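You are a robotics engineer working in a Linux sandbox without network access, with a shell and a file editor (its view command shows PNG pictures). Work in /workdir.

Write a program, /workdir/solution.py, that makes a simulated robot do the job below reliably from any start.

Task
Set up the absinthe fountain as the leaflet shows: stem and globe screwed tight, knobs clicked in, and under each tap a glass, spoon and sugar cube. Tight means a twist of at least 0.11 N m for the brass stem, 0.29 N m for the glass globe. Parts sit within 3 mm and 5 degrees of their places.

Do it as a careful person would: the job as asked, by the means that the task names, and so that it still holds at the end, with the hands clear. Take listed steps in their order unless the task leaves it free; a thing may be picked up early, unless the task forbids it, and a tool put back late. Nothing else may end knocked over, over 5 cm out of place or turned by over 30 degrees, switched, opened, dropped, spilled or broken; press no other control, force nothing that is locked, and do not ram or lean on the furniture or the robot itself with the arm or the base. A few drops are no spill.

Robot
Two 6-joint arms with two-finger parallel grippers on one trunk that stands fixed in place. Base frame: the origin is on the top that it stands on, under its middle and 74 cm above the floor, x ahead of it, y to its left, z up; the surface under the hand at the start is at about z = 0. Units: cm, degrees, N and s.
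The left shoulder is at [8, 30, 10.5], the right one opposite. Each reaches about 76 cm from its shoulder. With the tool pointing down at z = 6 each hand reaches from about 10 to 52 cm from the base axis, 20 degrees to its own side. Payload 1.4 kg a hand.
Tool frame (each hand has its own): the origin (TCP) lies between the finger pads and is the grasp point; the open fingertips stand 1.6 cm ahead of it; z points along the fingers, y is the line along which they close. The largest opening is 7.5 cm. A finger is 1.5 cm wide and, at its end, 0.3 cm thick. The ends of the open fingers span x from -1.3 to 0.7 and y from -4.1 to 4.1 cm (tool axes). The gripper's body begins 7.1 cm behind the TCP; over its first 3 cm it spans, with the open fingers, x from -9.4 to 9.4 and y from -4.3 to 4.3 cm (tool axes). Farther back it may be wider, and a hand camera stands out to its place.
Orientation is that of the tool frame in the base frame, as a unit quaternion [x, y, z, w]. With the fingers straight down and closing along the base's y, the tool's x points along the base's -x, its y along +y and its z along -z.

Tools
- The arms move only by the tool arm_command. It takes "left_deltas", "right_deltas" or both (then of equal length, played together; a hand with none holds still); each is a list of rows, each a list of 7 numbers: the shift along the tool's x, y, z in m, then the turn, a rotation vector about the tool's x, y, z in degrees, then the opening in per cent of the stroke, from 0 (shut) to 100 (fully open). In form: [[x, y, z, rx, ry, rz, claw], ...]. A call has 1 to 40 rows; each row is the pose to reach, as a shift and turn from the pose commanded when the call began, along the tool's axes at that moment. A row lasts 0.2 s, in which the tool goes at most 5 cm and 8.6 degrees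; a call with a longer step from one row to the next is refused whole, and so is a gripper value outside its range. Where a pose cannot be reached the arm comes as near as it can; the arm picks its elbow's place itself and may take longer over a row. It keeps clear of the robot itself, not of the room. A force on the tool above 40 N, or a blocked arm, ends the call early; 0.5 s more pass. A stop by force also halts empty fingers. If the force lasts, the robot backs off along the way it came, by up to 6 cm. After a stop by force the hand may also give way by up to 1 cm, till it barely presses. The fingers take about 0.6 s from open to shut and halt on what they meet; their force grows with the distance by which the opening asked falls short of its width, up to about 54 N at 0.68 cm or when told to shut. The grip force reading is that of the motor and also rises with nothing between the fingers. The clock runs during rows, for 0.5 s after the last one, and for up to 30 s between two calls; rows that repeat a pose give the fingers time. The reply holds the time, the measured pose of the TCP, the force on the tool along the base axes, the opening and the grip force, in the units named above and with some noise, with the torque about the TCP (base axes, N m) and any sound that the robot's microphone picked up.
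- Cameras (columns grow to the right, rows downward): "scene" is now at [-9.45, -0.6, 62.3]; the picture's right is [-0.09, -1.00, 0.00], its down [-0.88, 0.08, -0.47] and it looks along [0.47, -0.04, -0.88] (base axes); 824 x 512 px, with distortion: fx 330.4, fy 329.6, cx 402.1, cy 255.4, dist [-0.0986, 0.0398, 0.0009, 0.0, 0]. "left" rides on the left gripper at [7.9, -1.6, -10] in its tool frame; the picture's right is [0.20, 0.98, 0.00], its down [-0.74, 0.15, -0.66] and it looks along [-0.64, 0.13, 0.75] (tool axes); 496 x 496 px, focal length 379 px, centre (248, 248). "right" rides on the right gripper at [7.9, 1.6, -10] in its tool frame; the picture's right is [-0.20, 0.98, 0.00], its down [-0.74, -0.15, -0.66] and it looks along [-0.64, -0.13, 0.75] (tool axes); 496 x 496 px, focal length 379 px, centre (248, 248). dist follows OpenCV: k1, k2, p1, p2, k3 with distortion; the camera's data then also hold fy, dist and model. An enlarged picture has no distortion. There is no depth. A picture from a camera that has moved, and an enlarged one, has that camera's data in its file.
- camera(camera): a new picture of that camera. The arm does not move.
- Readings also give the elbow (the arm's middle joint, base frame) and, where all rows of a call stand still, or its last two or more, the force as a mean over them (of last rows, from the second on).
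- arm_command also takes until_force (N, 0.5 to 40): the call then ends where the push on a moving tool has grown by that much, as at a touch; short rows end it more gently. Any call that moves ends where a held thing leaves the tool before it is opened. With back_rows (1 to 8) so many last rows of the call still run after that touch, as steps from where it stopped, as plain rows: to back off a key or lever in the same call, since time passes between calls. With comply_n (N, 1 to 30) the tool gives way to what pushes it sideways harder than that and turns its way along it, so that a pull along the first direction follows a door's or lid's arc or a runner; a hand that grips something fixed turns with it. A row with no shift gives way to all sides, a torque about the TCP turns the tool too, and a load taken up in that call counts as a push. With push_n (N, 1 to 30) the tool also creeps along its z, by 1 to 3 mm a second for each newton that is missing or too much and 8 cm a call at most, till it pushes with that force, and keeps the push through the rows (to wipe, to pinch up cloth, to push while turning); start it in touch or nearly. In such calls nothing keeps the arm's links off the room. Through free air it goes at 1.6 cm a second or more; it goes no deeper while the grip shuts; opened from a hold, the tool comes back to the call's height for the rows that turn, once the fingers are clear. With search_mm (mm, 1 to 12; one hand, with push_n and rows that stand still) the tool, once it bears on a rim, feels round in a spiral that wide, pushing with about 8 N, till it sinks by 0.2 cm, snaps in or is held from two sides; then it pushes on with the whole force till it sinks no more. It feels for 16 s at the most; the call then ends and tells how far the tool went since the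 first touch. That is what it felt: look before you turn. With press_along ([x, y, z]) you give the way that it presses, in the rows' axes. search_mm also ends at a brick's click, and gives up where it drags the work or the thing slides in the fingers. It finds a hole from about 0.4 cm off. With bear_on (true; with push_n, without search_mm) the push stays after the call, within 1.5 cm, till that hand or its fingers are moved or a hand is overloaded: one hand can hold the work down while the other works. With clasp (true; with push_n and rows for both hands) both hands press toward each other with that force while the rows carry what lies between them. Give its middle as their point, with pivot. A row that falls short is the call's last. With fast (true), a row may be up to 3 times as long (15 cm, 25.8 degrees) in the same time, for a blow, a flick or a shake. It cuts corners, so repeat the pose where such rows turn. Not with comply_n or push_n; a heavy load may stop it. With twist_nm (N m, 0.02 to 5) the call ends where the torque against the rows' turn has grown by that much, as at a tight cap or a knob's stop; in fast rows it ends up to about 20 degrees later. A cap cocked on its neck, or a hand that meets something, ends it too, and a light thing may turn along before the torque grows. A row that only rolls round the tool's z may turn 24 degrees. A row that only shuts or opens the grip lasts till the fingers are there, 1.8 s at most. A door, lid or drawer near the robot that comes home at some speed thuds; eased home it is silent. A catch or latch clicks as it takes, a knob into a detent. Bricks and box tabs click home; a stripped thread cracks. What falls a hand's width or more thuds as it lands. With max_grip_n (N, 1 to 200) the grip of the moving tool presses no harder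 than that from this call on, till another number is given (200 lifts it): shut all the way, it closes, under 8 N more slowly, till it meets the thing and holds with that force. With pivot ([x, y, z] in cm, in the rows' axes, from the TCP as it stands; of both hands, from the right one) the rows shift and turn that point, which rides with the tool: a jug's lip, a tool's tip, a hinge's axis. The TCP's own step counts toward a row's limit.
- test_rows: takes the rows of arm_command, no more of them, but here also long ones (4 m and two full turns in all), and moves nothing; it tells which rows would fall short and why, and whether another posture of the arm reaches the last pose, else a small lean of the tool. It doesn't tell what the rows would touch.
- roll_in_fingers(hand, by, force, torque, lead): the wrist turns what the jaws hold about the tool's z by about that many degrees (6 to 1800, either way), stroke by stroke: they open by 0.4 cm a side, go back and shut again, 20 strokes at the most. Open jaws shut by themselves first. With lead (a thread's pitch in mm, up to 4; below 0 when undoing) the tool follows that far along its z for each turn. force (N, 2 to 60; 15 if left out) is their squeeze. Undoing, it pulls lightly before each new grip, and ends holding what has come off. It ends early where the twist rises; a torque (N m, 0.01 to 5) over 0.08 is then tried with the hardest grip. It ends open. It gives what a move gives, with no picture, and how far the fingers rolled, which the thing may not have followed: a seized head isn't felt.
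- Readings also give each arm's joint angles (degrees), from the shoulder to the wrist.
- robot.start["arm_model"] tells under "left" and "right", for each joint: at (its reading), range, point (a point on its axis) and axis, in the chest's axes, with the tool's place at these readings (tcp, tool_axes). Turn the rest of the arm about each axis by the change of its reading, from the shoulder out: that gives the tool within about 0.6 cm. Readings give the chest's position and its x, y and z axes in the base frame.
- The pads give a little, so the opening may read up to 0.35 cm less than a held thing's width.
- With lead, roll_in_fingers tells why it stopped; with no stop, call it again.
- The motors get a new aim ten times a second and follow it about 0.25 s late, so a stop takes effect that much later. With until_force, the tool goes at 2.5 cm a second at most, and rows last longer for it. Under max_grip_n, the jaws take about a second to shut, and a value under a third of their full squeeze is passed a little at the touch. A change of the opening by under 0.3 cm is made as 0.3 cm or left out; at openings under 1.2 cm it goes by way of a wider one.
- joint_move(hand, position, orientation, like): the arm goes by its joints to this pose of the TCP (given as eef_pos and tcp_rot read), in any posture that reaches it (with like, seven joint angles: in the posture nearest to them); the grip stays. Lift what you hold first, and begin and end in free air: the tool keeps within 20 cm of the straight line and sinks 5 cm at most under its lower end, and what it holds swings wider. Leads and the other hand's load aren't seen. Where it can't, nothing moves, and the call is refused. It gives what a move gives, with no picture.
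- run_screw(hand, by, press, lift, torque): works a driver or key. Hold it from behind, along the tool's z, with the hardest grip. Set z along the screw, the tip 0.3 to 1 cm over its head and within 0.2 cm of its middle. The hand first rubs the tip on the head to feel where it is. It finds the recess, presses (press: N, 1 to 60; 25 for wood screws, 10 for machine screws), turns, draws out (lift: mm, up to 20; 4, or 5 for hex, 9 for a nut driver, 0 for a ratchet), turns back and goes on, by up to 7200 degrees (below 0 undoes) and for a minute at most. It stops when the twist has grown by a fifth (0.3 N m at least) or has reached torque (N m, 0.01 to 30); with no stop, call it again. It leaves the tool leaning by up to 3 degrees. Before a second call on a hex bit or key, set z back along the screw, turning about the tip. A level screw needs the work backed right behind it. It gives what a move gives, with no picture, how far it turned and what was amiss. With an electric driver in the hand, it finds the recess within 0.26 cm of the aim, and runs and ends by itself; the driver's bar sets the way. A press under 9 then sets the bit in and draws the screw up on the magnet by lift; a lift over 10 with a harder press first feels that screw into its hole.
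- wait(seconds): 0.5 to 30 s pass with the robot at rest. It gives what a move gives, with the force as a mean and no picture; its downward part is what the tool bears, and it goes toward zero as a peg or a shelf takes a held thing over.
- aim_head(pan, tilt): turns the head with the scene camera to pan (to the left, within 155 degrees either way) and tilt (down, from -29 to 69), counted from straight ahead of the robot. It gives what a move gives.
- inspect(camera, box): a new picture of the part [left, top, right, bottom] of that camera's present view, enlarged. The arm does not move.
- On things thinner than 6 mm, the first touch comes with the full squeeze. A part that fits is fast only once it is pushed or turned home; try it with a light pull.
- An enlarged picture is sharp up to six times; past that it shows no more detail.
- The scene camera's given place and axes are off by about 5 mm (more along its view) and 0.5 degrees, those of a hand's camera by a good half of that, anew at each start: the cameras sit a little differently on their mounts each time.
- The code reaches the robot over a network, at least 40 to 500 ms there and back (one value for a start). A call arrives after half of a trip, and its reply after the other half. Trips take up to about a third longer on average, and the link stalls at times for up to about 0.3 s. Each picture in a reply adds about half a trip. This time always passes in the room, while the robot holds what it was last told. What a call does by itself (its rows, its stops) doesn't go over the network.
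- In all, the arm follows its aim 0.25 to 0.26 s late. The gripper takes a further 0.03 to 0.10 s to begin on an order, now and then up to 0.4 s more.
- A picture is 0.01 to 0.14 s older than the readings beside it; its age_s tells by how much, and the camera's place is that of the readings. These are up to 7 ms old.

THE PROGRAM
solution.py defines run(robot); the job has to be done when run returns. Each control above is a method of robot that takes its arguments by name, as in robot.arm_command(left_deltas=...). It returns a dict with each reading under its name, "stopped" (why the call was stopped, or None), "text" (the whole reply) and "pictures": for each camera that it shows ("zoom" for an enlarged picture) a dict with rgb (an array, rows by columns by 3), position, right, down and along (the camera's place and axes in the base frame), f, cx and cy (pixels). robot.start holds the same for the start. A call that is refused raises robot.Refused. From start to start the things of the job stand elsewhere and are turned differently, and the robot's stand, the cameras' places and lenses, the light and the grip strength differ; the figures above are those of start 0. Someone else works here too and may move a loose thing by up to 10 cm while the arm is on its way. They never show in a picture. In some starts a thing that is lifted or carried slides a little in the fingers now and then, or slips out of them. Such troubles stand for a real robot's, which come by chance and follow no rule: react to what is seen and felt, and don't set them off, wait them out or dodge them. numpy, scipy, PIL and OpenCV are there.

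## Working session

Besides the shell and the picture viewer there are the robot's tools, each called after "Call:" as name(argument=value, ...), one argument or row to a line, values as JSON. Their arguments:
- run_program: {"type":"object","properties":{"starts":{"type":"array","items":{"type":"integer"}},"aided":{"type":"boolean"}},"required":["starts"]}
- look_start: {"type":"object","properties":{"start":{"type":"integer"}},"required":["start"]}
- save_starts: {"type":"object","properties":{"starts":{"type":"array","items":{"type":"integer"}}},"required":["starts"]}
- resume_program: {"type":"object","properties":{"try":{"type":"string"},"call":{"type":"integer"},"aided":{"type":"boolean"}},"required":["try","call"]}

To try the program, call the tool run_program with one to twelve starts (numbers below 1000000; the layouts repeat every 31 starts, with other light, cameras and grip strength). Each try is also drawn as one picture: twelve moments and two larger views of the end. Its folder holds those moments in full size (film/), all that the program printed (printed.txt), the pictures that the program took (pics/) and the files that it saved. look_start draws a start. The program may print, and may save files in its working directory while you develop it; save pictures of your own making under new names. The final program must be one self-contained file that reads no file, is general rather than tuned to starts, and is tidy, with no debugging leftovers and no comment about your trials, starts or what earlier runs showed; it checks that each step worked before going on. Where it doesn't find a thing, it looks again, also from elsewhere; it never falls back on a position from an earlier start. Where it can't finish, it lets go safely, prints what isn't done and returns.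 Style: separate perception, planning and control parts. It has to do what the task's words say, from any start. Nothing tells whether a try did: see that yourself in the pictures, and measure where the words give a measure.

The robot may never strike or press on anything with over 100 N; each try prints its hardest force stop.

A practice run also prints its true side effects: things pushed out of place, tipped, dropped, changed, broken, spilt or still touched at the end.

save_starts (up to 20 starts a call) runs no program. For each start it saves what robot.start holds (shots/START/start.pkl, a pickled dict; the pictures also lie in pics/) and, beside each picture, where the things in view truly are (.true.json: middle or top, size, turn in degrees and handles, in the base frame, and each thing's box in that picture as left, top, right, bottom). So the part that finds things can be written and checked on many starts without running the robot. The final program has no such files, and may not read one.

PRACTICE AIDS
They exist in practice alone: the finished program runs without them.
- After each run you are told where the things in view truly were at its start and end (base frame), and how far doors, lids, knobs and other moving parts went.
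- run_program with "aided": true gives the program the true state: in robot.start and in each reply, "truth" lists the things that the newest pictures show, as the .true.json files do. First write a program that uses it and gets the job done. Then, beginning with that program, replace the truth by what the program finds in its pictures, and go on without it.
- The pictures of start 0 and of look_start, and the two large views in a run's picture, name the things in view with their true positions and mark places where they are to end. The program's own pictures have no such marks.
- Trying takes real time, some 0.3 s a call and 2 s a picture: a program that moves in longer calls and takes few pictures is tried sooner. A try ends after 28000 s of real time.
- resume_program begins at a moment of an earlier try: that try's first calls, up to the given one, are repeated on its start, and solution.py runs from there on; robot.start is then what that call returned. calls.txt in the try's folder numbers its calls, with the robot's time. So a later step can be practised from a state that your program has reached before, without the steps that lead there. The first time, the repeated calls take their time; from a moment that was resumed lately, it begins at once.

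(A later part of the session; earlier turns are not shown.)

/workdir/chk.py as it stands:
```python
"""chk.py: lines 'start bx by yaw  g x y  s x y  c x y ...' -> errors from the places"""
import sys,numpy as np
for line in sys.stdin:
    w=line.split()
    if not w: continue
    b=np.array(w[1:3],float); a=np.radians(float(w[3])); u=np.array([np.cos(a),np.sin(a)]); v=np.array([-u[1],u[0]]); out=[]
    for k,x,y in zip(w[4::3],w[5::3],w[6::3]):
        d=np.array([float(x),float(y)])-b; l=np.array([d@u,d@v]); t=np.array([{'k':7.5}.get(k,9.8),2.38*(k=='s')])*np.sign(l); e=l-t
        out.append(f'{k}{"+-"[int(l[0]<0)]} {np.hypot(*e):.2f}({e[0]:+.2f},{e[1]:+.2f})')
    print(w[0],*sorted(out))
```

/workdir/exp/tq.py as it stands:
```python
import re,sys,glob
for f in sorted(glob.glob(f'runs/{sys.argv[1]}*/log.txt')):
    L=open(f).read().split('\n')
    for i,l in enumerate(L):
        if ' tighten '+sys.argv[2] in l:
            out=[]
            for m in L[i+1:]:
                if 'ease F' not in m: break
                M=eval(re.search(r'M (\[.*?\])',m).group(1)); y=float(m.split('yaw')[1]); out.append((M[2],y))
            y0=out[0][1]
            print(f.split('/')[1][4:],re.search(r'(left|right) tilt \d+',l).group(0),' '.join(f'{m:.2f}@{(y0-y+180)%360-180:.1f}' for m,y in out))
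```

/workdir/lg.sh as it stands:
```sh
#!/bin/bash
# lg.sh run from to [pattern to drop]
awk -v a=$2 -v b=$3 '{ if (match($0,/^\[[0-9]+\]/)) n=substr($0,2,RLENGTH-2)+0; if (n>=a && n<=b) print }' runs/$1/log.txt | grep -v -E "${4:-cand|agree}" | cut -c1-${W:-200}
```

Call:
run_program(
  starts=[124,125,126,127,128,129,130,133,136,139],
)

```text
start 124: the program ran to its end; ended at 1841 s after 868 calls; force stops 0; side effects: none; picture: runs/070_start124/film.png
truly, at the start (base frame, cm): marble base middle [24.1, -12.0, 2.6], turned 123.0 degrees; brass crossarm middle [19.5, -43.5, 1.5], turned 134.0 degrees; brass lid middle [44.0, 15.3, 1.9], turned 40.0 degrees; absinthe glass middle [26.5, 36.5, 5.0], turned -99.0 degrees; slotted spoon middle [43.4, -19.4, 1.7], turned -15.0 degrees; sugar cube middle [44.3, 3.2, 1.2], turned -74.0 degrees; absinthe glass middle [35.3, 25.8, 5.0], turned -146.0 degrees; slotted spoon middle [49.1, -20.9, 1.7], turned -15.0 degrees; sugar cube middle [45.8, -0.9, 1.2], turned -64.0 degrees; brass stem middle [54.3, -35.9, 1.5], turned 14.0 degrees; green tap knob middle [34.2, -41.8, 0.9], turned 171.0 degrees; green tap knob middle [42.7, -7.8, 0.9], turned 90.0 degrees; glass globe middle [31.7, 11.8, 5.6], turned -153.0 degrees; small wooden block middle [40.5, -31.5, 1.0], turned 0.0 degrees; spoon rest middle [46.6, -18.9, 0.8], turned -105.0 degrees; pick block middle [33.5, 51.0, 1.3], turned 0.0 degrees
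truly, at the end (base frame, cm): marble base middle [24.1, -12.0, 2.6], turned 123.0 degrees; brass crossarm middle [24.1, -12.0, 17.7], turned -57.0 degrees; brass lid middle [24.1, -12.0, 31.5], turned -4.0 degrees; absinthe glass middle [18.9, -3.8, 7.1], turned 157.0 degrees; slotted spoon middle [27.3, -21.6, 12.3], turned -57.0 degrees; sugar cube middle [18.8, -3.8, 13.2], turned 33.0 degrees; absinthe glass middle [29.3, -20.3, 7.1], turned 156.0 degrees; slotted spoon middle [16.8, -5.0, 12.3], turned -57.0 degrees; sugar cube middle [29.2, -20.2, 13.2], turned -57.0 degrees; brass stem middle [24.1, -12.0, 12.2], turned -123.0 degrees; green tap knob middle [20.0, -5.7, 19.0], turned -133.0 degrees; green tap knob middle [28.1, -18.3, 19.0], turned -124.0 degrees; glass globe middle [24.1, -12.0, 24.8], turned 150.0 degrees
stem@222 glass@265 Setback: the glass is not where it was
[284]   ^ at fill>insert>bring>carry>travel>follow>_rows>rows
[289] look again ['glass']
[302] still missing []
Setback: a straight move is out of reach
[331]   ^ at fill>insert>lower>glide>line
glass@378 spoon@415 spoon@451 cube@485 cube@526 crossarm@564 knob@645 knob@704 globe@828 lid@866 The fountain is set up.

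END calls 868 real 1873s cpu 296s sim None

start 125: the program ran to its end; ended at 1584 s after 809 calls; force stops 0; side effects: none; picture: runs/070_start125/film.png
truly, at the start (base frame, cm): marble base middle [24.0, -1.8, 2.6], turned 86.0 degrees; brass crossarm middle [16.8, -46.3, 1.5], turned 73.0 degrees; brass lid middle [39.5, 26.2, 1.9], turned -124.0 degrees; absinthe glass middle [51.4, 30.7, 5.0], turned -65.0 degrees; slotted spoon middle [40.8, -18.9, 1.7], turned -15.0 degrees; sugar cube middle [37.0, 0.3, 1.2], turned -67.0 degrees; absinthe glass middle [13.7, 19.5, 5.0], turned -170.0 degrees; slotted spoon middle [46.4, -20.4, 1.7], turned -15.0 degrees; sugar cube middle [39.0, -3.6, 1.2], turned -57.0 degrees; brass stem middle [38.4, -41.0, 1.5], turned -150.0 degrees; green tap knob middle [12.4, -9.3, 0.9], turned -140.0 degrees; green tap knob middle [27.9, -34.6, 0.9], turned -75.0 degrees; glass globe middle [46.0, 13.5, 5.6], turned 14.0 degrees; small wooden block middle [40.5, -31.5, 1.0], turned 0.0 degrees; spoon rest middle [43.9, -18.4, 0.8], turned -105.0 degrees; pick block middle [33.5, 51.0, 1.3], turned 0.0 degrees
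truly, at the end (base frame, cm): marble base middle [23.9, -1.8, 2.6], turned 86.0 degrees; brass crossarm middle [23.9, -1.8, 17.7], turned -94.0 degrees; brass lid middle [23.9, -1.9, 31.5], turned 174.0 degrees; absinthe glass middle [24.5, 7.9, 7.1], turned -139.0 degrees; slotted spoon middle [26.9, 7.8, 12.3], turned 86.0 degrees; sugar cube middle [24.6, 8.0, 13.2], turned 177.0 degrees; absinthe glass middle [23.3, -11.6, 7.1], turned 142.0 degrees; slotted spoon middle [25.7, -11.7, 12.3], turned 86.0 degrees; sugar cube middle [23.3, -11.6, 13.2], turned -93.0 degrees; brass stem middle [23.9, -1.8, 12.2], turned -122.0 degrees; green tap knob middle [23.5, -9.3, 19.0], turned -115.0 degrees; green tap knob middle [24.4, 5.7, 19.0], turned -135.0 degrees; glass globe middle [23.9, -1.8, 24.8], turned -59.0 degrees
stem@170 glass@212 glass@253 spoon@313 spoon@349 cube@381 cube@416 crossarm@456 knob@526 [606] examine crossarm
[612]   -> False [0.06 1.22] None
knob@612 crossarm@632 globe@765 lid@800 [802] examine stem
[808]   -> True [0.01 0.14] None
The fountain is set up.

END calls 809 real 1808s cpu 327s sim 1583.8

start 126: the program ran to its end; ended at 1538 s after 789 calls; force stops 0; side effects: none; picture: runs/070_start126/film.png
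truly, at the start (base frame, cm): marble base middle [31.5, 11.7, 2.6], turned -94.0 degrees; brass crossarm middle [26.8, -20.5, 1.5], turned -92.0 degrees; brass lid middle [35.5, 32.8, 1.9], turned -38.0 degrees; absinthe glass middle [22.8, 35.2, 5.0], turned 62.0 degrees; slotted spoon middle [43.6, -1.0, 1.7], turned 5.0 degrees; sugar cube middle [47.0, 18.0, 1.2], turned -87.0 degrees; absinthe glass middle [13.4, 50.7, 5.0], turned -136.0 degrees; slotted spoon middle [49.3, -0.5, 1.7], turned 5.0 degrees; sugar cube middle [47.6, 13.7, 1.2], turned -77.0 degrees; brass stem middle [14.5, 1.1, 1.5], turned -97.0 degrees; green tap knob middle [33.9, -31.6, 0.9], turned -76.0 degrees; green tap knob middle [17.5, 14.3, 0.9], turned -77.0 degrees; glass globe middle [48.4, 46.1, 5.6], turned 120.0 degrees; sugar dish middle [47.3, 15.8, 0.4], turned -82.0 degrees; small wooden block middle [40.5, -11.5, 1.0], turned 0.0 degrees; fountain leaflet middle [64.5, 10.8, 13.3], turned -89.0 degrees
truly, at the end (base frame, cm): marble base middle [26.4, 9.8, 2.6], turned -84.0 degrees; brass crossarm middle [26.4, 9.7, 17.7], turned -84.0 degrees; brass lid middle [26.4, 9.7, 31.5], turned -91.0 degrees; absinthe glass middle [27.3, 0.0, 7.1], turned -75.0 degrees; slotted spoon middle [27.9, 19.7, 12.3], turned 96.0 degrees; sugar cube middle [27.2, 0.1, 13.2], turned -85.0 degrees; absinthe glass middle [25.5, 19.4, 7.1], turned 58.0 degrees; slotted spoon middle [29.8, 0.3, 12.3], turned 96.0 degrees; sugar cube middle [25.4, 19.5, 13.2], turned -84.0 degrees; brass stem middle [26.4, 9.8, 12.2], turned 164.0 degrees; green tap knob middle [27.1, 2.3, 19.0], turned -70.0 degrees; green tap knob middle [25.7, 17.2, 19.0], turned -99.0 degrees; glass globe middle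 [26.4, 9.8, 24.8], turned 41.0 degrees
Setback: the base is not where it was
[69]   ^ at fill>insert>line_up>look_in_hand>confirm
stem@185 glass@226 glass@263 spoon@292 spoon@334 cube@377 cube@412 crossarm@458 knob@526 knob@646 globe@758 lid@787 The fountain is set up.

END calls 789 real 1771s cpu 319s sim None

start 127: the program ran to its end; ended at 1459 s after 695 calls; force stops 0; side effects: none; picture: runs/070_start127/film.png
truly, at the start (base frame, cm): marble base middle [32.7, -6.1, 2.6], turned -89.0 degrees; brass crossarm middle [34.8, -46.6, 1.5], turned 7.0 degrees; brass lid middle [36.7, 31.8, 1.9], turned 31.0 degrees; absinthe glass middle [25.1, 15.1, 5.0], turned 17.0 degrees; slotted spoon middle [42.9, -18.2, 1.7], turned 5.0 degrees; sugar cube middle [44.8, -0.2, 1.2], turned -83.0 degrees; absinthe glass middle [25.8, 34.2, 5.0], turned 7.0 degrees; slotted spoon middle [48.7, -17.7, 1.7], turned 5.0 degrees; sugar cube middle [45.8, -4.5, 1.2], turned -73.0 degrees; brass stem middle [22.6, -20.9, 1.5], turned 87.0 degrees; green tap knob middle [15.5, -10.3, 0.9], turned -121.0 degrees; green tap knob middle [26.3, -35.9, 0.9], turned -55.0 degrees; glass globe middle [45.7, 15.4, 5.6], turned 15.0 degrees; small wooden block middle [40.5, -31.5, 1.0], turned 0.0 degrees; spoon rest middle [45.7, -16.6, 0.8], turned -85.0 degrees; pick block middle [33.5, 51.0, 1.3], turned 0.0 degrees
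truly, at the end (base frame, cm): marble base middle [32.7, -6.2, 2.6], turned -89.0 degrees; brass crossarm middle [32.7, -6.2, 17.7], turned 92.0 degrees; brass lid middle [32.8, -6.2, 31.5], turned -15.0 degrees; absinthe glass middle [33.0, -16.1, 7.1], turned -36.0 degrees; slotted spoon middle [34.9, 3.7, 12.3], turned 92.0 degrees; sugar cube middle [32.6, 3.5, 13.2], turned -179.0 degrees; absinthe glass middle [32.4, 3.7, 7.1], turned -27.0 degrees; slotted spoon middle [35.4, -15.8, 12.3], turned 91.0 degrees; sugar cube middle [32.9, -15.9, 13.2], turned -179.0 degrees; brass stem middle [32.7, -6.2, 12.2], turned -139.0 degrees; green tap knob middle [33.0, -13.7, 19.0], turned -138.0 degrees; green tap knob middle [32.4, 1.3, 19.0], turned -137.0 degrees; glass globe middle [32.7, -6.2, 24.8], turned -39.0 degrees
stem@151 glass@184 glass@237 spoon@271 spoon@306 cube@342 cube@372 crossarm@414 knob@461 [530] examine crossarm
[537]   -> True [0.11 0.84] None
knob@537 globe@653 lid@693 The fountain is set up.

END calls 695 real 1568s cpu 233s sim None

start 128: the program ran to its end; ended at 1655 s after 736 calls; force stops 0; side effects: none; picture: runs/070_start128/film.png
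truly, at the start (base frame, cm): marble base middle [20.1, -7.5, 2.6], turned 108.0 degrees; brass crossarm middle [40.7, -51.2, 1.5], turned 34.0 degrees; brass lid middle [20.8, 29.0, 1.9], turned 180.0 degrees; absinthe glass middle [18.7, 18.3, 5.0], turned 47.0 degrees; slotted spoon middle [44.6, -21.0, 1.7], turned -6.0 degrees; sugar cube middle [37.2, 3.7, 1.2], turned -110.0 degrees; absinthe glass middle [31.8, 17.4, 5.0], turned -47.0 degrees; slotted spoon middle [50.3, -21.7, 1.7], turned -6.0 degrees; sugar cube middle [36.0, -0.6, 1.2], turned -100.0 degrees; brass stem middle [22.8, -33.8, 1.5], turned -27.0 degrees; green tap knob middle [25.9, -26.3, 0.9], turned -82.0 degrees; green tap knob middle [34.5, -10.2, 0.9], turned -144.0 degrees; glass globe middle [47.5, 21.1, 5.6], turned -19.0 degrees; small wooden block middle [40.5, -31.5, 1.0], turned 0.0 degrees; spoon rest middle [47.6, -20.0, 0.8], turned -96.0 degrees; pick block middle [33.5, 51.0, 1.3], turned 0.0 degrees
truly, at the end (base frame, cm): marble base middle [20.0, -7.5, 2.6], turned 109.0 degrees; brass crossarm middle [20.1, -7.6, 17.7], turned 109.0 degrees; brass lid middle [20.1, -7.6, 31.5], turned 145.0 degrees; absinthe glass middle [23.2, -16.8, 7.1], turned -15.0 degrees; slotted spoon middle [25.4, -16.1, 12.3], turned 109.0 degrees; sugar cube middle [23.1, -16.8, 13.2], turned -161.0 degrees; absinthe glass middle [16.9, 1.7, 7.1], turned -90.0 degrees; slotted spoon middle [19.2, 2.5, 12.3], turned 109.0 degrees; sugar cube middle [16.8, 1.8, 13.2], turned -71.0 degrees; brass stem middle [20.0, -7.5, 12.2], turned -71.0 degrees; green tap knob middle [22.5, -14.7, 19.0], turned -91.0 degrees; green tap knob middle [17.7, -0.5, 19.0], turned -138.0 degrees; glass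 globe middle [20.0, -7.5, 24.8], turned -99.0 degrees
stem@173 glass@212 glass@247 spoon@286 spoon@319 cube@358 cube@394 crossarm@434 knob@489 knob@571 globe@706 lid@734 The fountain is set up.

END calls 736 real 1657s cpu 245s sim None

start 129: the program ran to its end; ended at 2342 s after 1110 calls; force stops 0; side effects: none; picture: runs/070_start129/film.png
truly, at the start (base frame, cm): marble base middle [31.8, 24.4, 2.6], turned -94.0 degrees; brass crossarm middle [44.6, -22.6, 1.5], turned -31.0 degrees; brass lid middle [32.8, 45.7, 1.9], turned -26.0 degrees; absinthe glass middle [18.0, 16.6, 5.0], turned -45.0 degrees; slotted spoon middle [42.9, 12.5, 1.7], turned 4.0 degrees; sugar cube middle [46.2, 31.0, 1.2], turned -103.0 degrees; absinthe glass middle [15.4, 42.8, 5.0], turned 73.0 degrees; slotted spoon middle [48.7, 12.9, 1.7], turned 4.0 degrees; sugar cube middle [45.6, 26.7, 1.2], turned -93.0 degrees; brass stem middle [14.2, 1.0, 1.5], turned 69.0 degrees; green tap knob middle [45.9, -11.7, 0.9], turned -22.0 degrees; green tap knob middle [28.0, 1.6, 0.9], turned -64.0 degrees; sugar dish middle [45.9, 28.8, 0.4], turned -98.0 degrees; spoon rest middle [45.7, 14.0, 0.8], turned -86.0 degrees; fountain leaflet middle [62.8, 18.3, 13.3], turned -89.0 degrees; small wooden block middle [40.5, -1.5, 1.0], turned 0.0 degrees
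truly, at the end (base frame, cm): marble base middle [31.8, 24.4, 2.6], turned -95.0 degrees; brass crossarm middle [31.8, 24.4, 17.7], turned 86.0 degrees; brass lid middle [31.8, 24.4, 31.5], turned -47.0 degrees; absinthe glass middle [31.0, 14.6, 7.1], turned -68.0 degrees; slotted spoon middle [35.1, 33.8, 12.3], turned 86.0 degrees; sugar cube middle [31.1, 14.5, 13.2], turned 175.0 degrees; absinthe glass middle [32.6, 34.1, 7.1], turned 27.0 degrees; slotted spoon middle [33.6, 14.5, 12.3], turned 86.0 degrees; sugar cube middle [32.6, 34.1, 13.2], turned -4.0 degrees; brass stem middle [31.8, 24.4, 12.2], turned -104.0 degrees; green tap knob middle [31.3, 16.9, 19.0], turned -104.0 degrees; green tap knob middle [32.3, 31.9, 19.0], turned 179.0 degrees; glass globe middle [31.8, 24.4, 24.8], turned -131.0 degrees
stem@174 glass@224 glass@255 spoon@294 spoon@332 cube@361 [400] examine spoon
[407]   -> True [0.08 0.27] None
[407] examine cube
[414]   -> True [0.14 0.19] None
cube@416 Setback: the crossarm did not go in
[497]   ^ at fill>insert>feel_in
Setback: the crossarm did not go in
[527]   ^ at fill>insert>feel_in
Setback: the crossarm did not go in
[600]   ^ at fill>insert>feel_in
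Setback: the crossarm did not go in
[634]   ^ at fill>insert>feel_in
Setback: the crossarm did not go in
[700]   ^ at fill>insert>feel_in
Setback: the crossarm did not go in
[727]   ^ at fill>insert>feel_in
Setback: the crossarm did not go in
[803]   ^ at fill>insert>feel_in
crossarm@836 knob@885 [948] examine crossarm
[955]   -> True [0.12 0.61] None
knob@955 [1074] examine cube
[1080]   -> True [0.14 1.06] None
globe@1080 lid@1108 The fountain is set up.

END calls 1110 real 2225s cpu 363s sim None

start 130: the program ran to its end; ended at 1581 s after 800 calls; force stops 0; side effects: none; picture: runs/070_start130/film.png
truly, at the start (base frame, cm): marble base middle [29.9, 18.0, 2.6], turned -94.0 degrees; brass crossarm middle [52.6, -12.8, 1.5], turned -164.0 degrees; brass lid middle [29.4, 61.1, 1.9], turned -78.0 degrees; absinthe glass middle [12.2, 17.8, 5.0], turned 169.0 degrees; slotted spoon middle [44.1, 10.3, 1.7], turned -7.0 degrees; sugar cube middle [43.4, 37.4, 1.2], turned -90.0 degrees; absinthe glass middle [23.5, 49.1, 5.0], turned -62.0 degrees; slotted spoon middle [49.8, 9.6, 1.7], turned -7.0 degrees; sugar cube middle [43.8, 33.1, 1.2], turned -80.0 degrees; brass stem middle [18.1, -5.4, 1.5], turned 19.0 degrees; green tap knob middle [30.6, -0.9, 0.9], turned -108.0 degrees; green tap knob middle [34.3, -8.1, 0.9], turned -40.0 degrees; sugar dish middle [43.6, 35.2, 0.4], turned -85.0 degrees; spoon rest middle [47.1, 11.3, 0.8], turned -97.0 degrees; fountain leaflet middle [63.6, 22.0, 13.3], turned -90.0 degrees; small wooden block middle [40.5, -1.5, 1.0], turned 0.0 degrees
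truly, at the end (base frame, cm): marble base middle [29.8, 17.9, 2.6], turned -94.0 degrees; brass crossarm middle [29.8, 18.0, 17.7], turned -93.0 degrees; brass lid middle [29.8, 17.9, 31.5], turned -157.0 degrees; absinthe glass middle [29.2, 8.2, 7.1], turned 115.0 degrees; slotted spoon middle [32.8, 27.6, 12.3], turned 86.0 degrees; sugar cube middle [30.3, 27.6, 13.2], turned -94.0 degrees; absinthe glass middle [30.4, 27.7, 7.1], turned -112.0 degrees; slotted spoon middle [31.5, 8.1, 12.3], turned 86.0 degrees; sugar cube middle [29.1, 8.2, 13.2], turned 87.0 degrees; brass stem middle [29.8, 17.9, 12.2], turned -111.0 degrees; green tap knob middle [30.2, 25.5, 19.0], turned 123.0 degrees; green tap knob middle [29.4, 10.5, 19.0], turned -65.0 degrees; glass globe middle [29.8, 17.9, 24.8], turned -34.0 degrees
stem@174 glass@223 glass@252 spoon@287 spoon@320 cube@361 [395] examine cube
[402]   -> False [0.25 1.71] None
Setback: the cube is not quite in its place
[402]   ^ at fill
cube@431 crossarm@489 knob@548 [622] examine crossarm
[629]   -> True [0.08 0.71] None
knob@629 Setback: the globe did not go in
[663]   ^ at fill>insert>feel_in
globe@768 lid@798 The fountain is set up.

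END calls 800 real 1655s cpu 246s sim None

start 133: the program ran to its end; ended at 1866 s after 921 calls; force stops 0; side effects: none; picture: runs/070_start133/film.png
truly, at the start (base frame, cm): marble base middle [15.4, 2.3, 2.6], turned -88.0 degrees; brass crossarm middle [44.8, -38.4, 1.5], turned 88.0 degrees; brass lid middle [40.4, 37.1, 1.9], turned -64.0 degrees; absinthe glass middle [27.6, -0.1, 5.0], turned -155.0 degrees; slotted spoon middle [41.4, -9.5, 1.7], turned 22.0 degrees; sugar cube middle [47.6, 15.5, 1.2], turned -97.0 degrees; absinthe glass middle [15.0, 22.0, 5.0], turned 74.0 degrees; slotted spoon middle [46.8, -7.4, 1.7], turned 22.0 degrees; sugar cube middle [47.5, 11.1, 1.2], turned -87.0 degrees; brass stem middle [28.7, -11.3, 1.5], turned -136.0 degrees; green tap knob middle [29.4, -31.8, 0.9], turned -61.0 degrees; green tap knob middle [22.1, -25.3, 0.9], turned -95.0 degrees; glass globe middle [32.6, 12.7, 5.6], turned -29.0 degrees; small wooden block middle [40.5, -21.5, 1.0], turned 0.0 degrees; spoon rest middle [43.6, -7.2, 0.8], turned -68.0 degrees; sugar dish middle [47.6, 13.3, 0.4], turned -92.0 degrees
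truly, at the end (base frame, cm): marble base middle [15.4, 2.2, 2.6], turned -89.0 degrees; brass crossarm middle [15.4, 2.2, 17.7], turned -87.0 degrees; brass lid middle [15.4, 2.2, 31.5], turned -136.0 degrees; absinthe glass middle [15.2, 12.0, 7.1], turned -154.0 degrees; slotted spoon middle [17.7, 12.0, 12.3], turned 92.0 degrees; sugar cube middle [15.6, -7.5, 13.2], turned -179.0 degrees; absinthe glass middle [15.6, -7.5, 7.1], turned 9.0 degrees; slotted spoon middle [17.9, -7.4, 12.3], turned 92.0 degrees; sugar cube middle [15.1, 12.0, 13.2], turned 1.0 degrees; brass stem middle [15.4, 2.2, 12.2], turned -97.0 degrees; green tap knob middle [15.8, -5.3, 19.0], turned -84.0 degrees; green tap knob middle [15.1, 9.7, 19.0], turned -51.0 degrees; glass globe middle [15.4, 2.2, 24.8], turned -68.0 degrees
Setback: the stem is not where it was
[66]   ^ at fill>insert>bring>carry>travel>follow>_rows>rows
[69] look again ['stem']
[77] still missing []
Setback: the stem is not where it was
[134]   ^ at fill>insert>bring>carry>travel>follow>_rows>rows
[139] look again ['stem']
[150] still missing []
stem@275 glass@310 glass@358 spoon@392 spoon@440 Setback: the cube is not where it was
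[455]   ^ at fill>insert>bring>carry>travel>follow>_rows>rows
[458] look again ['cube']
[468] still missing []
cube@504 cube@540 crossarm@588 knob@653 [704] examine crossarm
[710]   -> False [0.07 1.06] None
knob@710 crossarm@729 [868] examine stem
[875]   -> True [0.09 0.19] None
globe@875 [905] examine stem
[912]   -> True [0.03 0.18] None
lid@912 [914] examine stem
[920]   -> True [0.03 0.18] None
The fountain is set up.

END calls 921 real 1880s cpu 344s sim 1866.4

start 136: the program ran to its end; ended at 1969 s after 835 calls; force stops 0; side effects: none; picture: runs/070_start136/film.png
truly, at the start (base frame, cm): marble base middle [22.7, -4.4, 2.6], turned 177.0 degrees; brass crossarm middle [31.5, -44.8, 1.5], turned -156.0 degrees; brass lid middle [37.5, 10.1, 1.9], turned 93.0 degrees; absinthe glass middle [47.6, 22.2, 5.0], turned -94.0 degrees; slotted spoon middle [42.6, -18.8, 1.7], turned -10.0 degrees; sugar cube middle [43.4, 1.6, 1.2], turned -102.0 degrees; absinthe glass middle [22.2, 15.1, 5.0], turned -151.0 degrees; slotted spoon middle [48.3, -19.8, 1.7], turned -10.0 degrees; sugar cube middle [42.9, -2.8, 1.2], turned -92.0 degrees; brass stem middle [20.1, -17.3, 1.5], turned 143.0 degrees; green tap knob middle [32.1, -24.1, 0.9], turned -112.0 degrees; green tap knob middle [32.1, -17.9, 0.9], turned -13.0 degrees; glass globe middle [24.6, 27.8, 5.6], turned 10.0 degrees; small wooden block middle [40.5, -31.5, 1.0], turned 0.0 degrees; spoon rest middle [45.7, -18.0, 0.8], turned -100.0 degrees; pick block middle [33.5, 51.0, 1.3], turned 0.0 degrees
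truly, at the end (base frame, cm): marble base middle [22.8, -4.3, 2.6], turned 177.0 degrees; brass crossarm middle [22.8, -4.3, 17.7], turned -4.0 degrees; brass lid middle [22.8, -4.4, 31.5], turned 95.0 degrees; absinthe glass middle [13.1, -3.8, 7.1], turned -175.0 degrees; slotted spoon middle [32.6, -2.5, 12.3], turned 176.0 degrees; sugar cube middle [13.0, -3.8, 13.2], turned -94.0 degrees; absinthe glass middle [32.6, -5.0, 7.1], turned -133.0 degrees; slotted spoon middle [13.2, -1.3, 12.3], turned 177.0 degrees; sugar cube middle [32.5, -5.0, 13.2], turned -93.0 degrees; brass stem middle [22.8, -4.3, 12.2], turned -103.0 degrees; green tap knob middle [15.3, -3.8, 19.0], turned 64.0 degrees; glass globe middle [22.8, -4.3, 24.8], turned -35.0 degrees
stem@172 glass@230 glass@276 spoon@310 spoon@345 cube@394 cube@426 crossarm@469 knob@527 [582] examine crossarm
[589]   -> False [0.09 3.8 ] None
knob@589 crossarm@607 [737] examine glass
[744]   -> True [0.08 0.24] None
globe@744 Setback: the lid is not where it was
[756]   ^ at fill>insert>bring>take>glide>follow>_rows>rows
[759] examine glass
[766]   -> True [0.09 0.21] None
[766] examine globe
[773]   -> True [0.13 0.31] None
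[773] look again ['lid']
[786] still missing []
[819] examine glass
[826]   -> True [0.09 0.22] None
lid@826 [828] examine glass
[834]   -> True [0.07 0.24] None
The fountain is set up.

END calls 835 real 1843s cpu 290s sim 1968.4

start 139: the program ran to its end; ended at 1470 s after 738 calls; force stops 0; side effects: none; picture: runs/070_start139/film.png
truly, at the start (base frame, cm): marble base middle [31.8, -10.1, 2.6], turned -90.0 degrees; brass crossarm middle [19.0, -47.5, 1.5], turned 125.0 degrees; brass lid middle [19.5, 24.0, 1.9], turned -152.0 degrees; absinthe glass middle [33.9, 38.5, 5.0], turned -70.0 degrees; slotted spoon middle [42.4, -15.7, 1.7], turned 7.0 degrees; sugar cube middle [46.0, 6.9, 1.2], turned -95.0 degrees; absinthe glass middle [12.3, 0.7, 5.0], turned -62.0 degrees; slotted spoon middle [48.1, -14.9, 1.7], turned 7.0 degrees; sugar cube middle [46.0, 2.5, 1.2], turned -85.0 degrees; brass stem middle [17.6, -15.2, 1.5], turned 59.0 degrees; green tap knob middle [38.5, -44.9, 0.9], turned -1.0 degrees; green tap knob middle [23.5, -30.5, 0.9], turned -157.0 degrees; glass globe middle [36.0, 19.4, 5.6], turned -164.0 degrees; small wooden block middle [40.5, -31.5, 1.0], turned 0.0 degrees; spoon rest middle [45.1, -14.0, 0.8], turned -83.0 degrees; pick block middle [33.5, 51.0, 1.3], turned 0.0 degrees
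truly, at the end (base frame, cm): marble base middle [31.8, -10.1, 2.6], turned -90.0 degrees; brass crossarm middle [31.8, -10.1, 17.7], turned -90.0 degrees; brass lid middle [31.8, -10.1, 31.5], turned 177.0 degrees; absinthe glass middle [31.9, -0.3, 7.1], turned -163.0 degrees; slotted spoon middle [29.4, -0.3, 12.3], turned -90.0 degrees; sugar cube middle [31.7, -19.8, 13.2], turned -90.0 degrees; absinthe glass middle [31.7, -19.7, 7.1], turned -146.0 degrees; slotted spoon middle [29.4, -19.8, 12.3], turned -90.0 degrees; sugar cube middle [31.9, -0.4, 13.2], turned -91.0 degrees; brass stem middle [31.8, -10.1, 12.2], turned -140.0 degrees; green tap knob middle [31.8, -2.6, 19.0], turned -146.0 degrees; green tap knob middle [31.8, -17.6, 19.0], turned -116.0 degrees; glass globe middle [31.8, -10.1, 24.8], turned 162.0 degrees
stem@159 glass@216 glass@243 spoon@283 spoon@321 cube@360 cube@404 crossarm@446 knob@509 knob@574 globe@696 lid@736 The fountain is set up.

END calls 738 real 1576s cpu 232s sim None
```

```bash
cd /workdir; python chk.py <<'E'
124 24.1 -12.0 123 g 18.9 -3.8 s 27.3 -21.6 c 18.8 -3.8 g 29.3 -20.3 s 16.8 -5.0 c 29.2 -20.2 k 20.0 -5.7 k 28.1 -18.3
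125 23.9 -1.8 86 g 24.5 7.9 s 26.9 7.8 c 24.6 8.0 g 23.3 -11.6 s 25.7 -11.7 c 23.3 -11.6 k 23.5 -9.3 k 24.4 5.7
126 26.4 9.8 -84.3 g 27.3 0.0 s 27.9 19.7 c 27.2 0.1 g 25.5 19.4 s 29.8 0.3 c 25.4 19.5 k 27.1 2.3 k 25.7 17.2
127 32.7 -6.2 -88.6 g 33.0 -16.1 s 34.9 3.7 c 32.6 3.5 g 32.4 3.7 s 35.4 -15.8 c 32.9 -15.9 k 33.0 -13.7 k 32.4 1.3
128 20.0 -7.5 108.7 g 23.2 -16.8 s 25.4 -16.1 c 23.1 -16.8 g 16.9 1.7 s 19.2 2.5 c 16.8 1.8 k 22.5 -14.7 k 17.7 -0.5
129 31.8 24.4 -94.6 g 31.0 14.6 s 35.1 33.8 c 31.1 14.5 g 32.6 34.1 s 33.6 14.5 c 32.6 34.1 k 31.3 16.9 k 32.3 31.9
130 29.8 17.9 -93.7 g 29.2 8.2 s 32.8 27.6 c 30.3 27.6 g 30.4 27.7 s 31.5 8.1 c 29.1 8.2 k 30.2 25.5 k 29.4 10.5
133 15.4 2.2 -88.6 g 15.2 12.0 s 17.7 12.0 c 15.6 -7.5 g 15.6 -7.5 s 17.9 -7.4 c 15.1 12.0 k 15.8 -5.3 k 15.1 9.7
136 22.8 -4.3 176.7 g 13.1 -3.8 s 32.6 -2.5 c 13.0 -3.8 g 32.6 -5.0 s 13.2 -1.3 c 32.5 -5.0 k 15.3 -3.8
139 31.8 -10.1 -90 g 31.9 -0.3 s 29.4 -0.3 c 31.7 -19.8 g 31.7 -19.7 s 29.4 -19.8 c 31.9 -0.4 k 31.8 -2.6 k 31.8 -17.6
E
python exp/tq.py 070 globe | sed -E 's/^(start[0-9]+ [a-z]+ tilt [0-9]+).*(( [^ ]+){5})$/\1\2/'; W=200 ./lg.sh 070_start129 416 640 'agree' | cut -c1-210 | grep -v "^        " | grep -v revise | head -110
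```

```text
124 c+ 0.04(-0.04,-0.02) c- 0.24(+0.15,+0.19) g+ 0.14(-0.09,-0.10) g- 0.16(+0.01,+0.16) k+ 0.02(+0.02,+0.01) k- 0.09(+0.04,+0.08) s+ 0.08(+0.05,-0.07) s- 0.16(+0.01,+0.16)
125 c+ 0.03(+0.02,-0.01) c- 0.09(-0.02,-0.09) g+ 0.11(-0.08,+0.08) g- 0.09(-0.02,-0.09) k+ 0.03(+0.02,+0.02) k- 0.12(-0.01,-0.12) s+ 0.06(-0.01,+0.06) s- 0.12(+0.05,-0.11)
126 c+ 0.18(-0.07,-0.17) c- 0.06(+0.05,-0.03) g+ 0.09(+0.04,-0.08) g- 0.17(+0.16,+0.06) k+ 0.06(+0.03,-0.05) k- 0.08(+0.07,+0.04) s+ 0.06(-0.01,+0.06) s- 0.14(+0.10,+0.10)
127 c+ 0.10(-0.10,-0.04) c- 0.17(+0.10,+0.14) g+ 0.12(+0.10,+0.06) g- 0.12(-0.10,-0.06) k+ 0.12(+0.01,+0.12) k- 0.12(-0.01,-0.12) s+ 0.16(-0.14,+0.08) s- 0.07(-0.04,+0.06)
128 c+ 0.06(+0.04,+0.05) c- 0.05(-0.00,+0.05) g+ 0.09(-0.09,-0.01) g- 0.06(-0.04,-0.05) k+ 0.15(-0.13,-0.07) k- 0.14(-0.12,-0.06) s+ 0.10(-0.07,-0.07) s- 0.08(-0.08,+0.02)
129 c+ 0.16(+0.12,+0.10) c- 0.07(+0.07,+0.02) g+ 0.03(+0.03,-0.01) g- 0.07(+0.07,+0.02) k+ 0.10(+0.02,+0.10) k- 0.10(-0.02,-0.10) s+ 0.22(-0.08,+0.21) s- 0.23(+0.17,+0.16)
130 c+ 0.10(-0.08,-0.07) c- 0.15(+0.09,-0.13) g+ 0.09(-0.08,+0.03) g- 0.04(-0.02,-0.03) k+ 0.12(-0.09,+0.08) k- 0.14(-0.11,-0.09) s+ 0.14(-0.13,-0.05) s- 0.07(-0.07,-0.01)
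133 c+ 0.10(-0.10,-0.04) c- 0.06(-0.00,-0.06) g+ 0.10(-0.10,-0.04) g- 0.04(-0.00,+0.04) k+ 0.22(+0.01,+0.22) k- 0.12(-0.01,-0.12) s+ 0.18(-0.14,-0.12) s- 0.17(+0.06,+0.16)
136 c+ 0.07(+0.01,+0.06) c- 0.16(+0.08,+0.14) g+ 0.11(-0.09,+0.06) g- 0.14(-0.02,+0.13) k+ 0.07(+0.02,-0.07) s+ 0.08(-0.04,-0.06) s- 0.12(+0.12,+0.02)
139 c+ 0.14(-0.10,-0.10) c- 0.14(+0.10,+0.10) g+ 0.22(-0.20,-0.10) g- 0.10(+0.00,+0.10) k+ 0.00(+0.00,-0.00) k- 0.00(+0.00,+0.00) s+ 0.10(-0.10,-0.02) s- 0.02(+0.00,-0.02)
start124 left tilt 64 0.64@19.6 0.48@22.9 0.61@26.1 0.70@29.5 0.08@28.7
start125 left tilt 64 0.41@16.5 0.44@18.6 0.55@20.8 0.65@23.1 0.36@22.3
start126 right tilt 64 0.30@13.6 0.41@16.2 0.55@18.9 0.59@21.6 0.25@20.9
start127 left tilt 64 0.48@18.0 0.53@20.5 0.64@23.3 0.64@26.0 0.35@25.3
start128 left tilt 64 0.47@12.1 0.49@14.3 0.57@16.3 0.58@18.4 0.26@17.9
start129 right tilt 80 0.42@15.5 0.40@17.8 0.68@20.2 0.61@23.0 0.26@22.7
start130 right tilt 72 0.33@12.1 0.42@14.4 0.60@16.8 0.55@19.4 0.30@18.9
start133 left tilt 64 0.41@26.1 0.54@29.6 0.71@32.9 0.83@36.1 0.30@35.0
start136 left tilt 64 0.40@17.3 0.49@19.2 0.55@21.3 0.69@23.7 0.34@22.9
start139 left tilt 64 0.43@17.0 0.48@19.4 0.59@22.1 0.72@24.7 0.22@24.0
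[416]    fit 1.6s base 0.78 mv 0.01,0.1; stem 0.69 mv 0.06,0.1; glass 0.62 mv 0.05,0.1; glass 0.61 mv 0.05,0.1; spoon 0.77 mv 0.06,0.1; spoon 0.74 mv 0.04,0.4; cube 0.56 mv 0.04,0.2; cube 0.56 mv 0.10
[416]
[416] == PLACE crossarm cpu 166
[418]    cand globe 0.50 [42.2 57.1  5.6]
[418] park left
[418] take crossarm[ 45.5 -23.6   1.5] right tilt 34 at [ 0.6 -0.   3.4]
[418] reach crossarm[ 45.5 -23.6   1.5] right tilt 34 at [ 0.6 -0.   3.4] 
[423]    fit 0.4s crossarm 0.76/0.74 mv 0.69,0.1; tool [ 0.07 -0.    0.09 -0.09 -0.02  0.07]
[430]    width 3.21
[431]       OFF [-0.67 -0.12 -0.85] dq [ 0.1  0.7  0.6  0.8 -0.1 -0.1] crossarm
[434]    fit 0.2s crossarm 0.71 mv 0.13,0.2;
[434]    fit 0.3s crossarm 0.78/0.72 mv 0.10,0.4; tool [ 0.03 -0.02 -0.01  0.02  0.1  -0.02]
[434] carry right goal[ 38. -17.   0.]
[435] set_down right goal[ 38. -17.   0.] 
[435] line_up right goal[ 38. -17.   0.] 0.70  0.40
[437]    fit 0.2s crossarm 0.70 mv 0.10,0.1;
[437]    fit 0.3s crossarm 0.77/0.70 mv 0.11,0.3; tool [ 0.01  0.06 -0.02  0.07  0.07  0.01]
[444]    fit 0.2s crossarm 0.68 mv 0.07,0.1;
[444]    fit 0.3s crossarm 0.76/0.67 mv 0.08,0.2; tool [ 0.01  0.05 -0.02  0.09  0.06  0.05]
[444] lower right goal[ 38. -17.   0.] 0.03
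[446] let_go right 
[452]    cand globe 0.51 [42.2 57.1  5.6]
[452] park right
[453] take crossarm[ 38.  -17.    1.5] left tilt 34 at [0.3 0.5 3.4]
[453] reach crossarm[ 38.  -17.    1.5] left tilt 34 at [0.3 0.5 3.4] 
[458]    fit 0.4s crossarm 0.78/0.75 mv 0.07,0.0; tool [ 0.23 -0.05  0.22 -0.08  0.35 -0.05]
[465]    width 3.33
[470]    fit 0.2s crossarm 0.77 mv 0.18,0.7;
[470]    fit 0.4s crossarm 0.76/0.77 mv 0.15,0.5; tool [ 0.01 -0.04 -0.02  0.04  0.05  0.03]
[470] carry left goal[32.2 23.7 16.3]
[471] line_up left goal[32.2 23.7 16.3] 4.50 
[475]    fit 0.2s crossarm 0.77 mv 0.13,0.3;
[475]    fit 0.7s base 0.79/0.00 mv 0.01,0.1; stem 0.81/0.77 mv 0.03,0.1; crossarm 0.76/0.75 mv 0.19,0.1; tool [-0.11  0.02 -0.02 -0.1   0.29 -0.04]
[482]    fit 0.2s crossarm 0.76 mv 0.12,0.4;
[482]    fit 0.7s base 0.77/0.00 mv 0.00,0.0; stem 0.82/0.76 mv 0.03,0.0; crossarm 0.75/0.76 mv 0.15,0.3; tool [-0.05  0.03 -0.04 -0.09  0.22 -0.08]
[482] lower left goal[32.2 23.7 16.3] 3.30
[486] feel_in left goal[32.2 23.7 16.3] 3.00 0.15
[497]   ^ at fill>insert>feel_in
[497] SETBACK the crossarm did not go in
[498]       ease F [-1.0, -1.2, -1.6] M [0.03, -0.01, 0.0] tcp [31.68 24.16 19.88] yaw 56.3
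[498] rise left 3.00
[501]    fit 0.1s crossarm 0.77 mv 0.17,2.0;
[501]    fit 0.2s crossarm 0.72/0.75 mv 0.19,2.0; tool [-0.02 -0.01 -0.05 -0.05  0.01  0.1 ]
[501] == PLACE crossarm cpu 188
[501] carry left goal[32.2 23.7 16.3]
[502] line_up left goal[32.2 23.7 16.3] 4.50 
[504]    fit 0.2s crossarm 0.77 mv 0.03,0.3;
[504]    fit 0.7s base 0.80/0.00 mv 0.00,0.0; stem 0.80/0.73 mv 0.01,0.1; crossarm 0.75/0.76 mv 0.14,0.3; tool [-0.04  0.06 -0.08 -0.08  0.16 -0.18]
[510]    fit 0.2s crossarm 0.77 mv 0.05,0.3;
[510]    fit 0.7s base 0.78/0.00 mv 0.00,0.0; stem 0.83/0.75 mv 0.01,0.0; crossarm 0.75/0.77 mv 0.07,0.4; tool [-0.04 -0.07 -0.03 -0.01  0.18  0.03]
[515]    fit 0.2s crossarm 0.78 mv 0.04,0.3;
[515]    fit 0.8s base 0.77/0.00 mv 0.00,0.0; stem 0.82/0.75 mv 0.01,0.0; crossarm 0.75/0.76 mv 0.10,0.4; tool [-0.05 -0.03 -0.04 -0.03  0.17  0.02]
[515] lower left goal[32.2 23.7 16.3] 3.30
[517] feel_in left goal[32.2 23.7 16.3] 3.00 0.15
[527]   ^ at fill>insert>feel_in
[527] SETBACK the crossarm did not go in
[528]       ease F [-1.0, -0.2, -3.5] M [0.05, 0.04, 0.03] tcp [31.6  24.18 19.94] yaw 54.7
[528] rise left 3.00
[531]    fit 0.2s crossarm 0.75 mv 0.04,0.8;
[531]    fit 0.3s crossarm 0.72/0.75 mv 0.07,0.8; tool [-0.01 -0.05 -0.01 -0.01  0.03  0.12]
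[531] carry left goal[ 38.1 -17.    0. ]
[532] set_down left goal[ 30. -13.   0.]
[532] line_up left goal[ 30. -13.   0.] 0.70  0.40
[536]    fit 0.1s crossarm 0.80 mv 0.05,0.1;
[536]    fit 0.3s crossarm 0.74/0.80 mv 0.06,0.2; tool [ 0.01 -0.03 -0.02  0.05  0.02  0.01]
[543]    fit 0.2s crossarm 0.78 mv 0.04,0.2;
[543]    fit 0.3s crossarm 0.73/0.79 mv 0.06,0.2; tool [ 0.02 -0.04 -0.02  0.05 -0.01  0.03]
[543] lower left goal[ 30. -13.   0.] 0.03
[548] let_go left 
[553]    fit 0.8s base 0.74 mv 0.00,0.0; stem 0.00 mv 0.00,0.0; glass 0.58 mv 0.02,0.0; glass 0.00 mv 0.00,0.0; spoon 0.73 mv 0.02,0.2; spoon 0.00 mv 0.00,0.0; cube 0.55 mv 0.04,2.6; cube 0.00 mv 0.00
[553]
[553] == PLACE crossarm cpu 207
[555]    cand globe 0.52 [42.2 57.1  5.6]
[555] park right
[555] take crossarm[ 30.  -13.    1.5] left tilt 43 at [ 0.2 -0.7  3.3]
[555] reach crossarm[ 30.  -13.    1.5] left tilt 43 at [ 0.2 -0.7  3.3] 
[560]    fit 0.4s crossarm 0.74/0.76 mv 0.11,0.6; tool [ 0.11  0.02  0.03 -0.14  0.2  -0.22]
[567]    width 3.21
[568]       OFF [-0.54  0.96 -1.73] dq [ 0.1  0.9  1.5  0.8  0.8 -0.1] crossarm
[571]    fit 0.1s crossarm 0.74 mv 0.16,2.8;
[571]    fit 0.3s crossarm 0.76/0.74 mv 0.15,2.5; tool [ 0.03 -0.02 -0.01 -0.05 -0.09 -0.26]
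[571] carry left goal[32.2 23.7 16.2]
[572] line_up left goal[32.2 23.7 16.2] 4.50 
[576]    fit 0.1s crossarm 0.79 mv 0.54,1.2;
[576]    fit 0.7s base 0.81/0.00 mv 0.01,0.2; stem 0.79/0.77 mv 0.02,0.2; crossarm 0.75/0.80 mv 0.10,0.2; tool [-0.03 -0.02 -0.1   0.1   0.04  0.08]
[581]    fit 0.2s crossarm 0.80 mv 0.03,0.2;
[581]    fit 0.6s base 0.77/0.00 mv 0.00,0.0; stem 0.83/0.78 mv 0.02,0.0; crossarm 0.74/0.80 mv 0.16,0.1; tool [-0.07  0.1  -0.05  0.03 -0.01  0.  ]
[588]    fit 0.2s crossarm 0.81 mv 0.03,0.2;
[588]    fit 0.6s base 0.77/0.00 mv 0.00,0.0; stem 0.76/0.78 mv 0.01,0.0; crossarm 0.74/0.80 mv 0.08,0.2; tool [-0.04  0.04 -0.05  0.04  0.    0.03]
[588] lower left goal[32.2 23.7 16.2] 3.30
[590] feel_in left goal[32.2 23.7 16.2] 3.00 0.15
[600]   ^ at fill>insert>feel_in
[600] SETBACK the crossarm did not go in
[601]       ease F [0.6, -0.3, -2.0] M [0.01, 0.05, -0.02] tcp [31.47 23.48 20.28] yaw 104.3
[601] rise left 3.00
[604]    fit 0.2s crossarm 0.80 mv 0.03,0.1;
[604]    fit 0.3s crossarm 0.72/0.80 mv 0.07,0.1; tool [-0.    0.02 -0.06 -0.06 -0.01  0.01]
[604] == PLACE crossarm cpu 216
[604] carry left goal[32.2 23.7 16.2]
[605] line_up left goal[32.2 23.7 16.2] 4.50 
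[607]    fit 0.1s crossarm 0.80 mv 0.01,0.2;
[607]    fit 0.6s base 0.79/0.00 mv 0.00,0.0; stem 0.80/0.79 mv 0.00,0.0; crossarm 0.76/0.79 mv 0.10,0.2; tool [-0.06  0.06 -0.07  0.04  0.13 -0.04]
[611]    fit 0.2s crossarm 0.81 mv 0.03,0.1;
[611]    fit 0.7s base 0.77/0.00 mv 0.00,0.0; stem 0.83/0.78 mv 0.01,0.0; crossarm 0.74/0.81 mv 0.06,0.2; tool [-0.01 -0.04 -0.05  0.09  0.02  0.09]
[618]    fit 0.2s crossarm 0.81 mv 0.03,0.1;
[618]    fit 0.6s base 0.77/0.00 mv 0.00,0.0; stem 0.78/0.78 mv 0.01,0.0; crossarm 0.74/0.81 mv 0.04,0.1; tool [-0.02  0.03 -0.02  0.05 -0.02 -0.01]
[618] lower left goal[32.2 23.7 16.3] 3.30
[623] feel_in left goal[32.2 23.7 16.3] 3.00 0.15
[634]   ^ at fill>insert>feel_in
[634] SETBACK the crossarm did not go in
```

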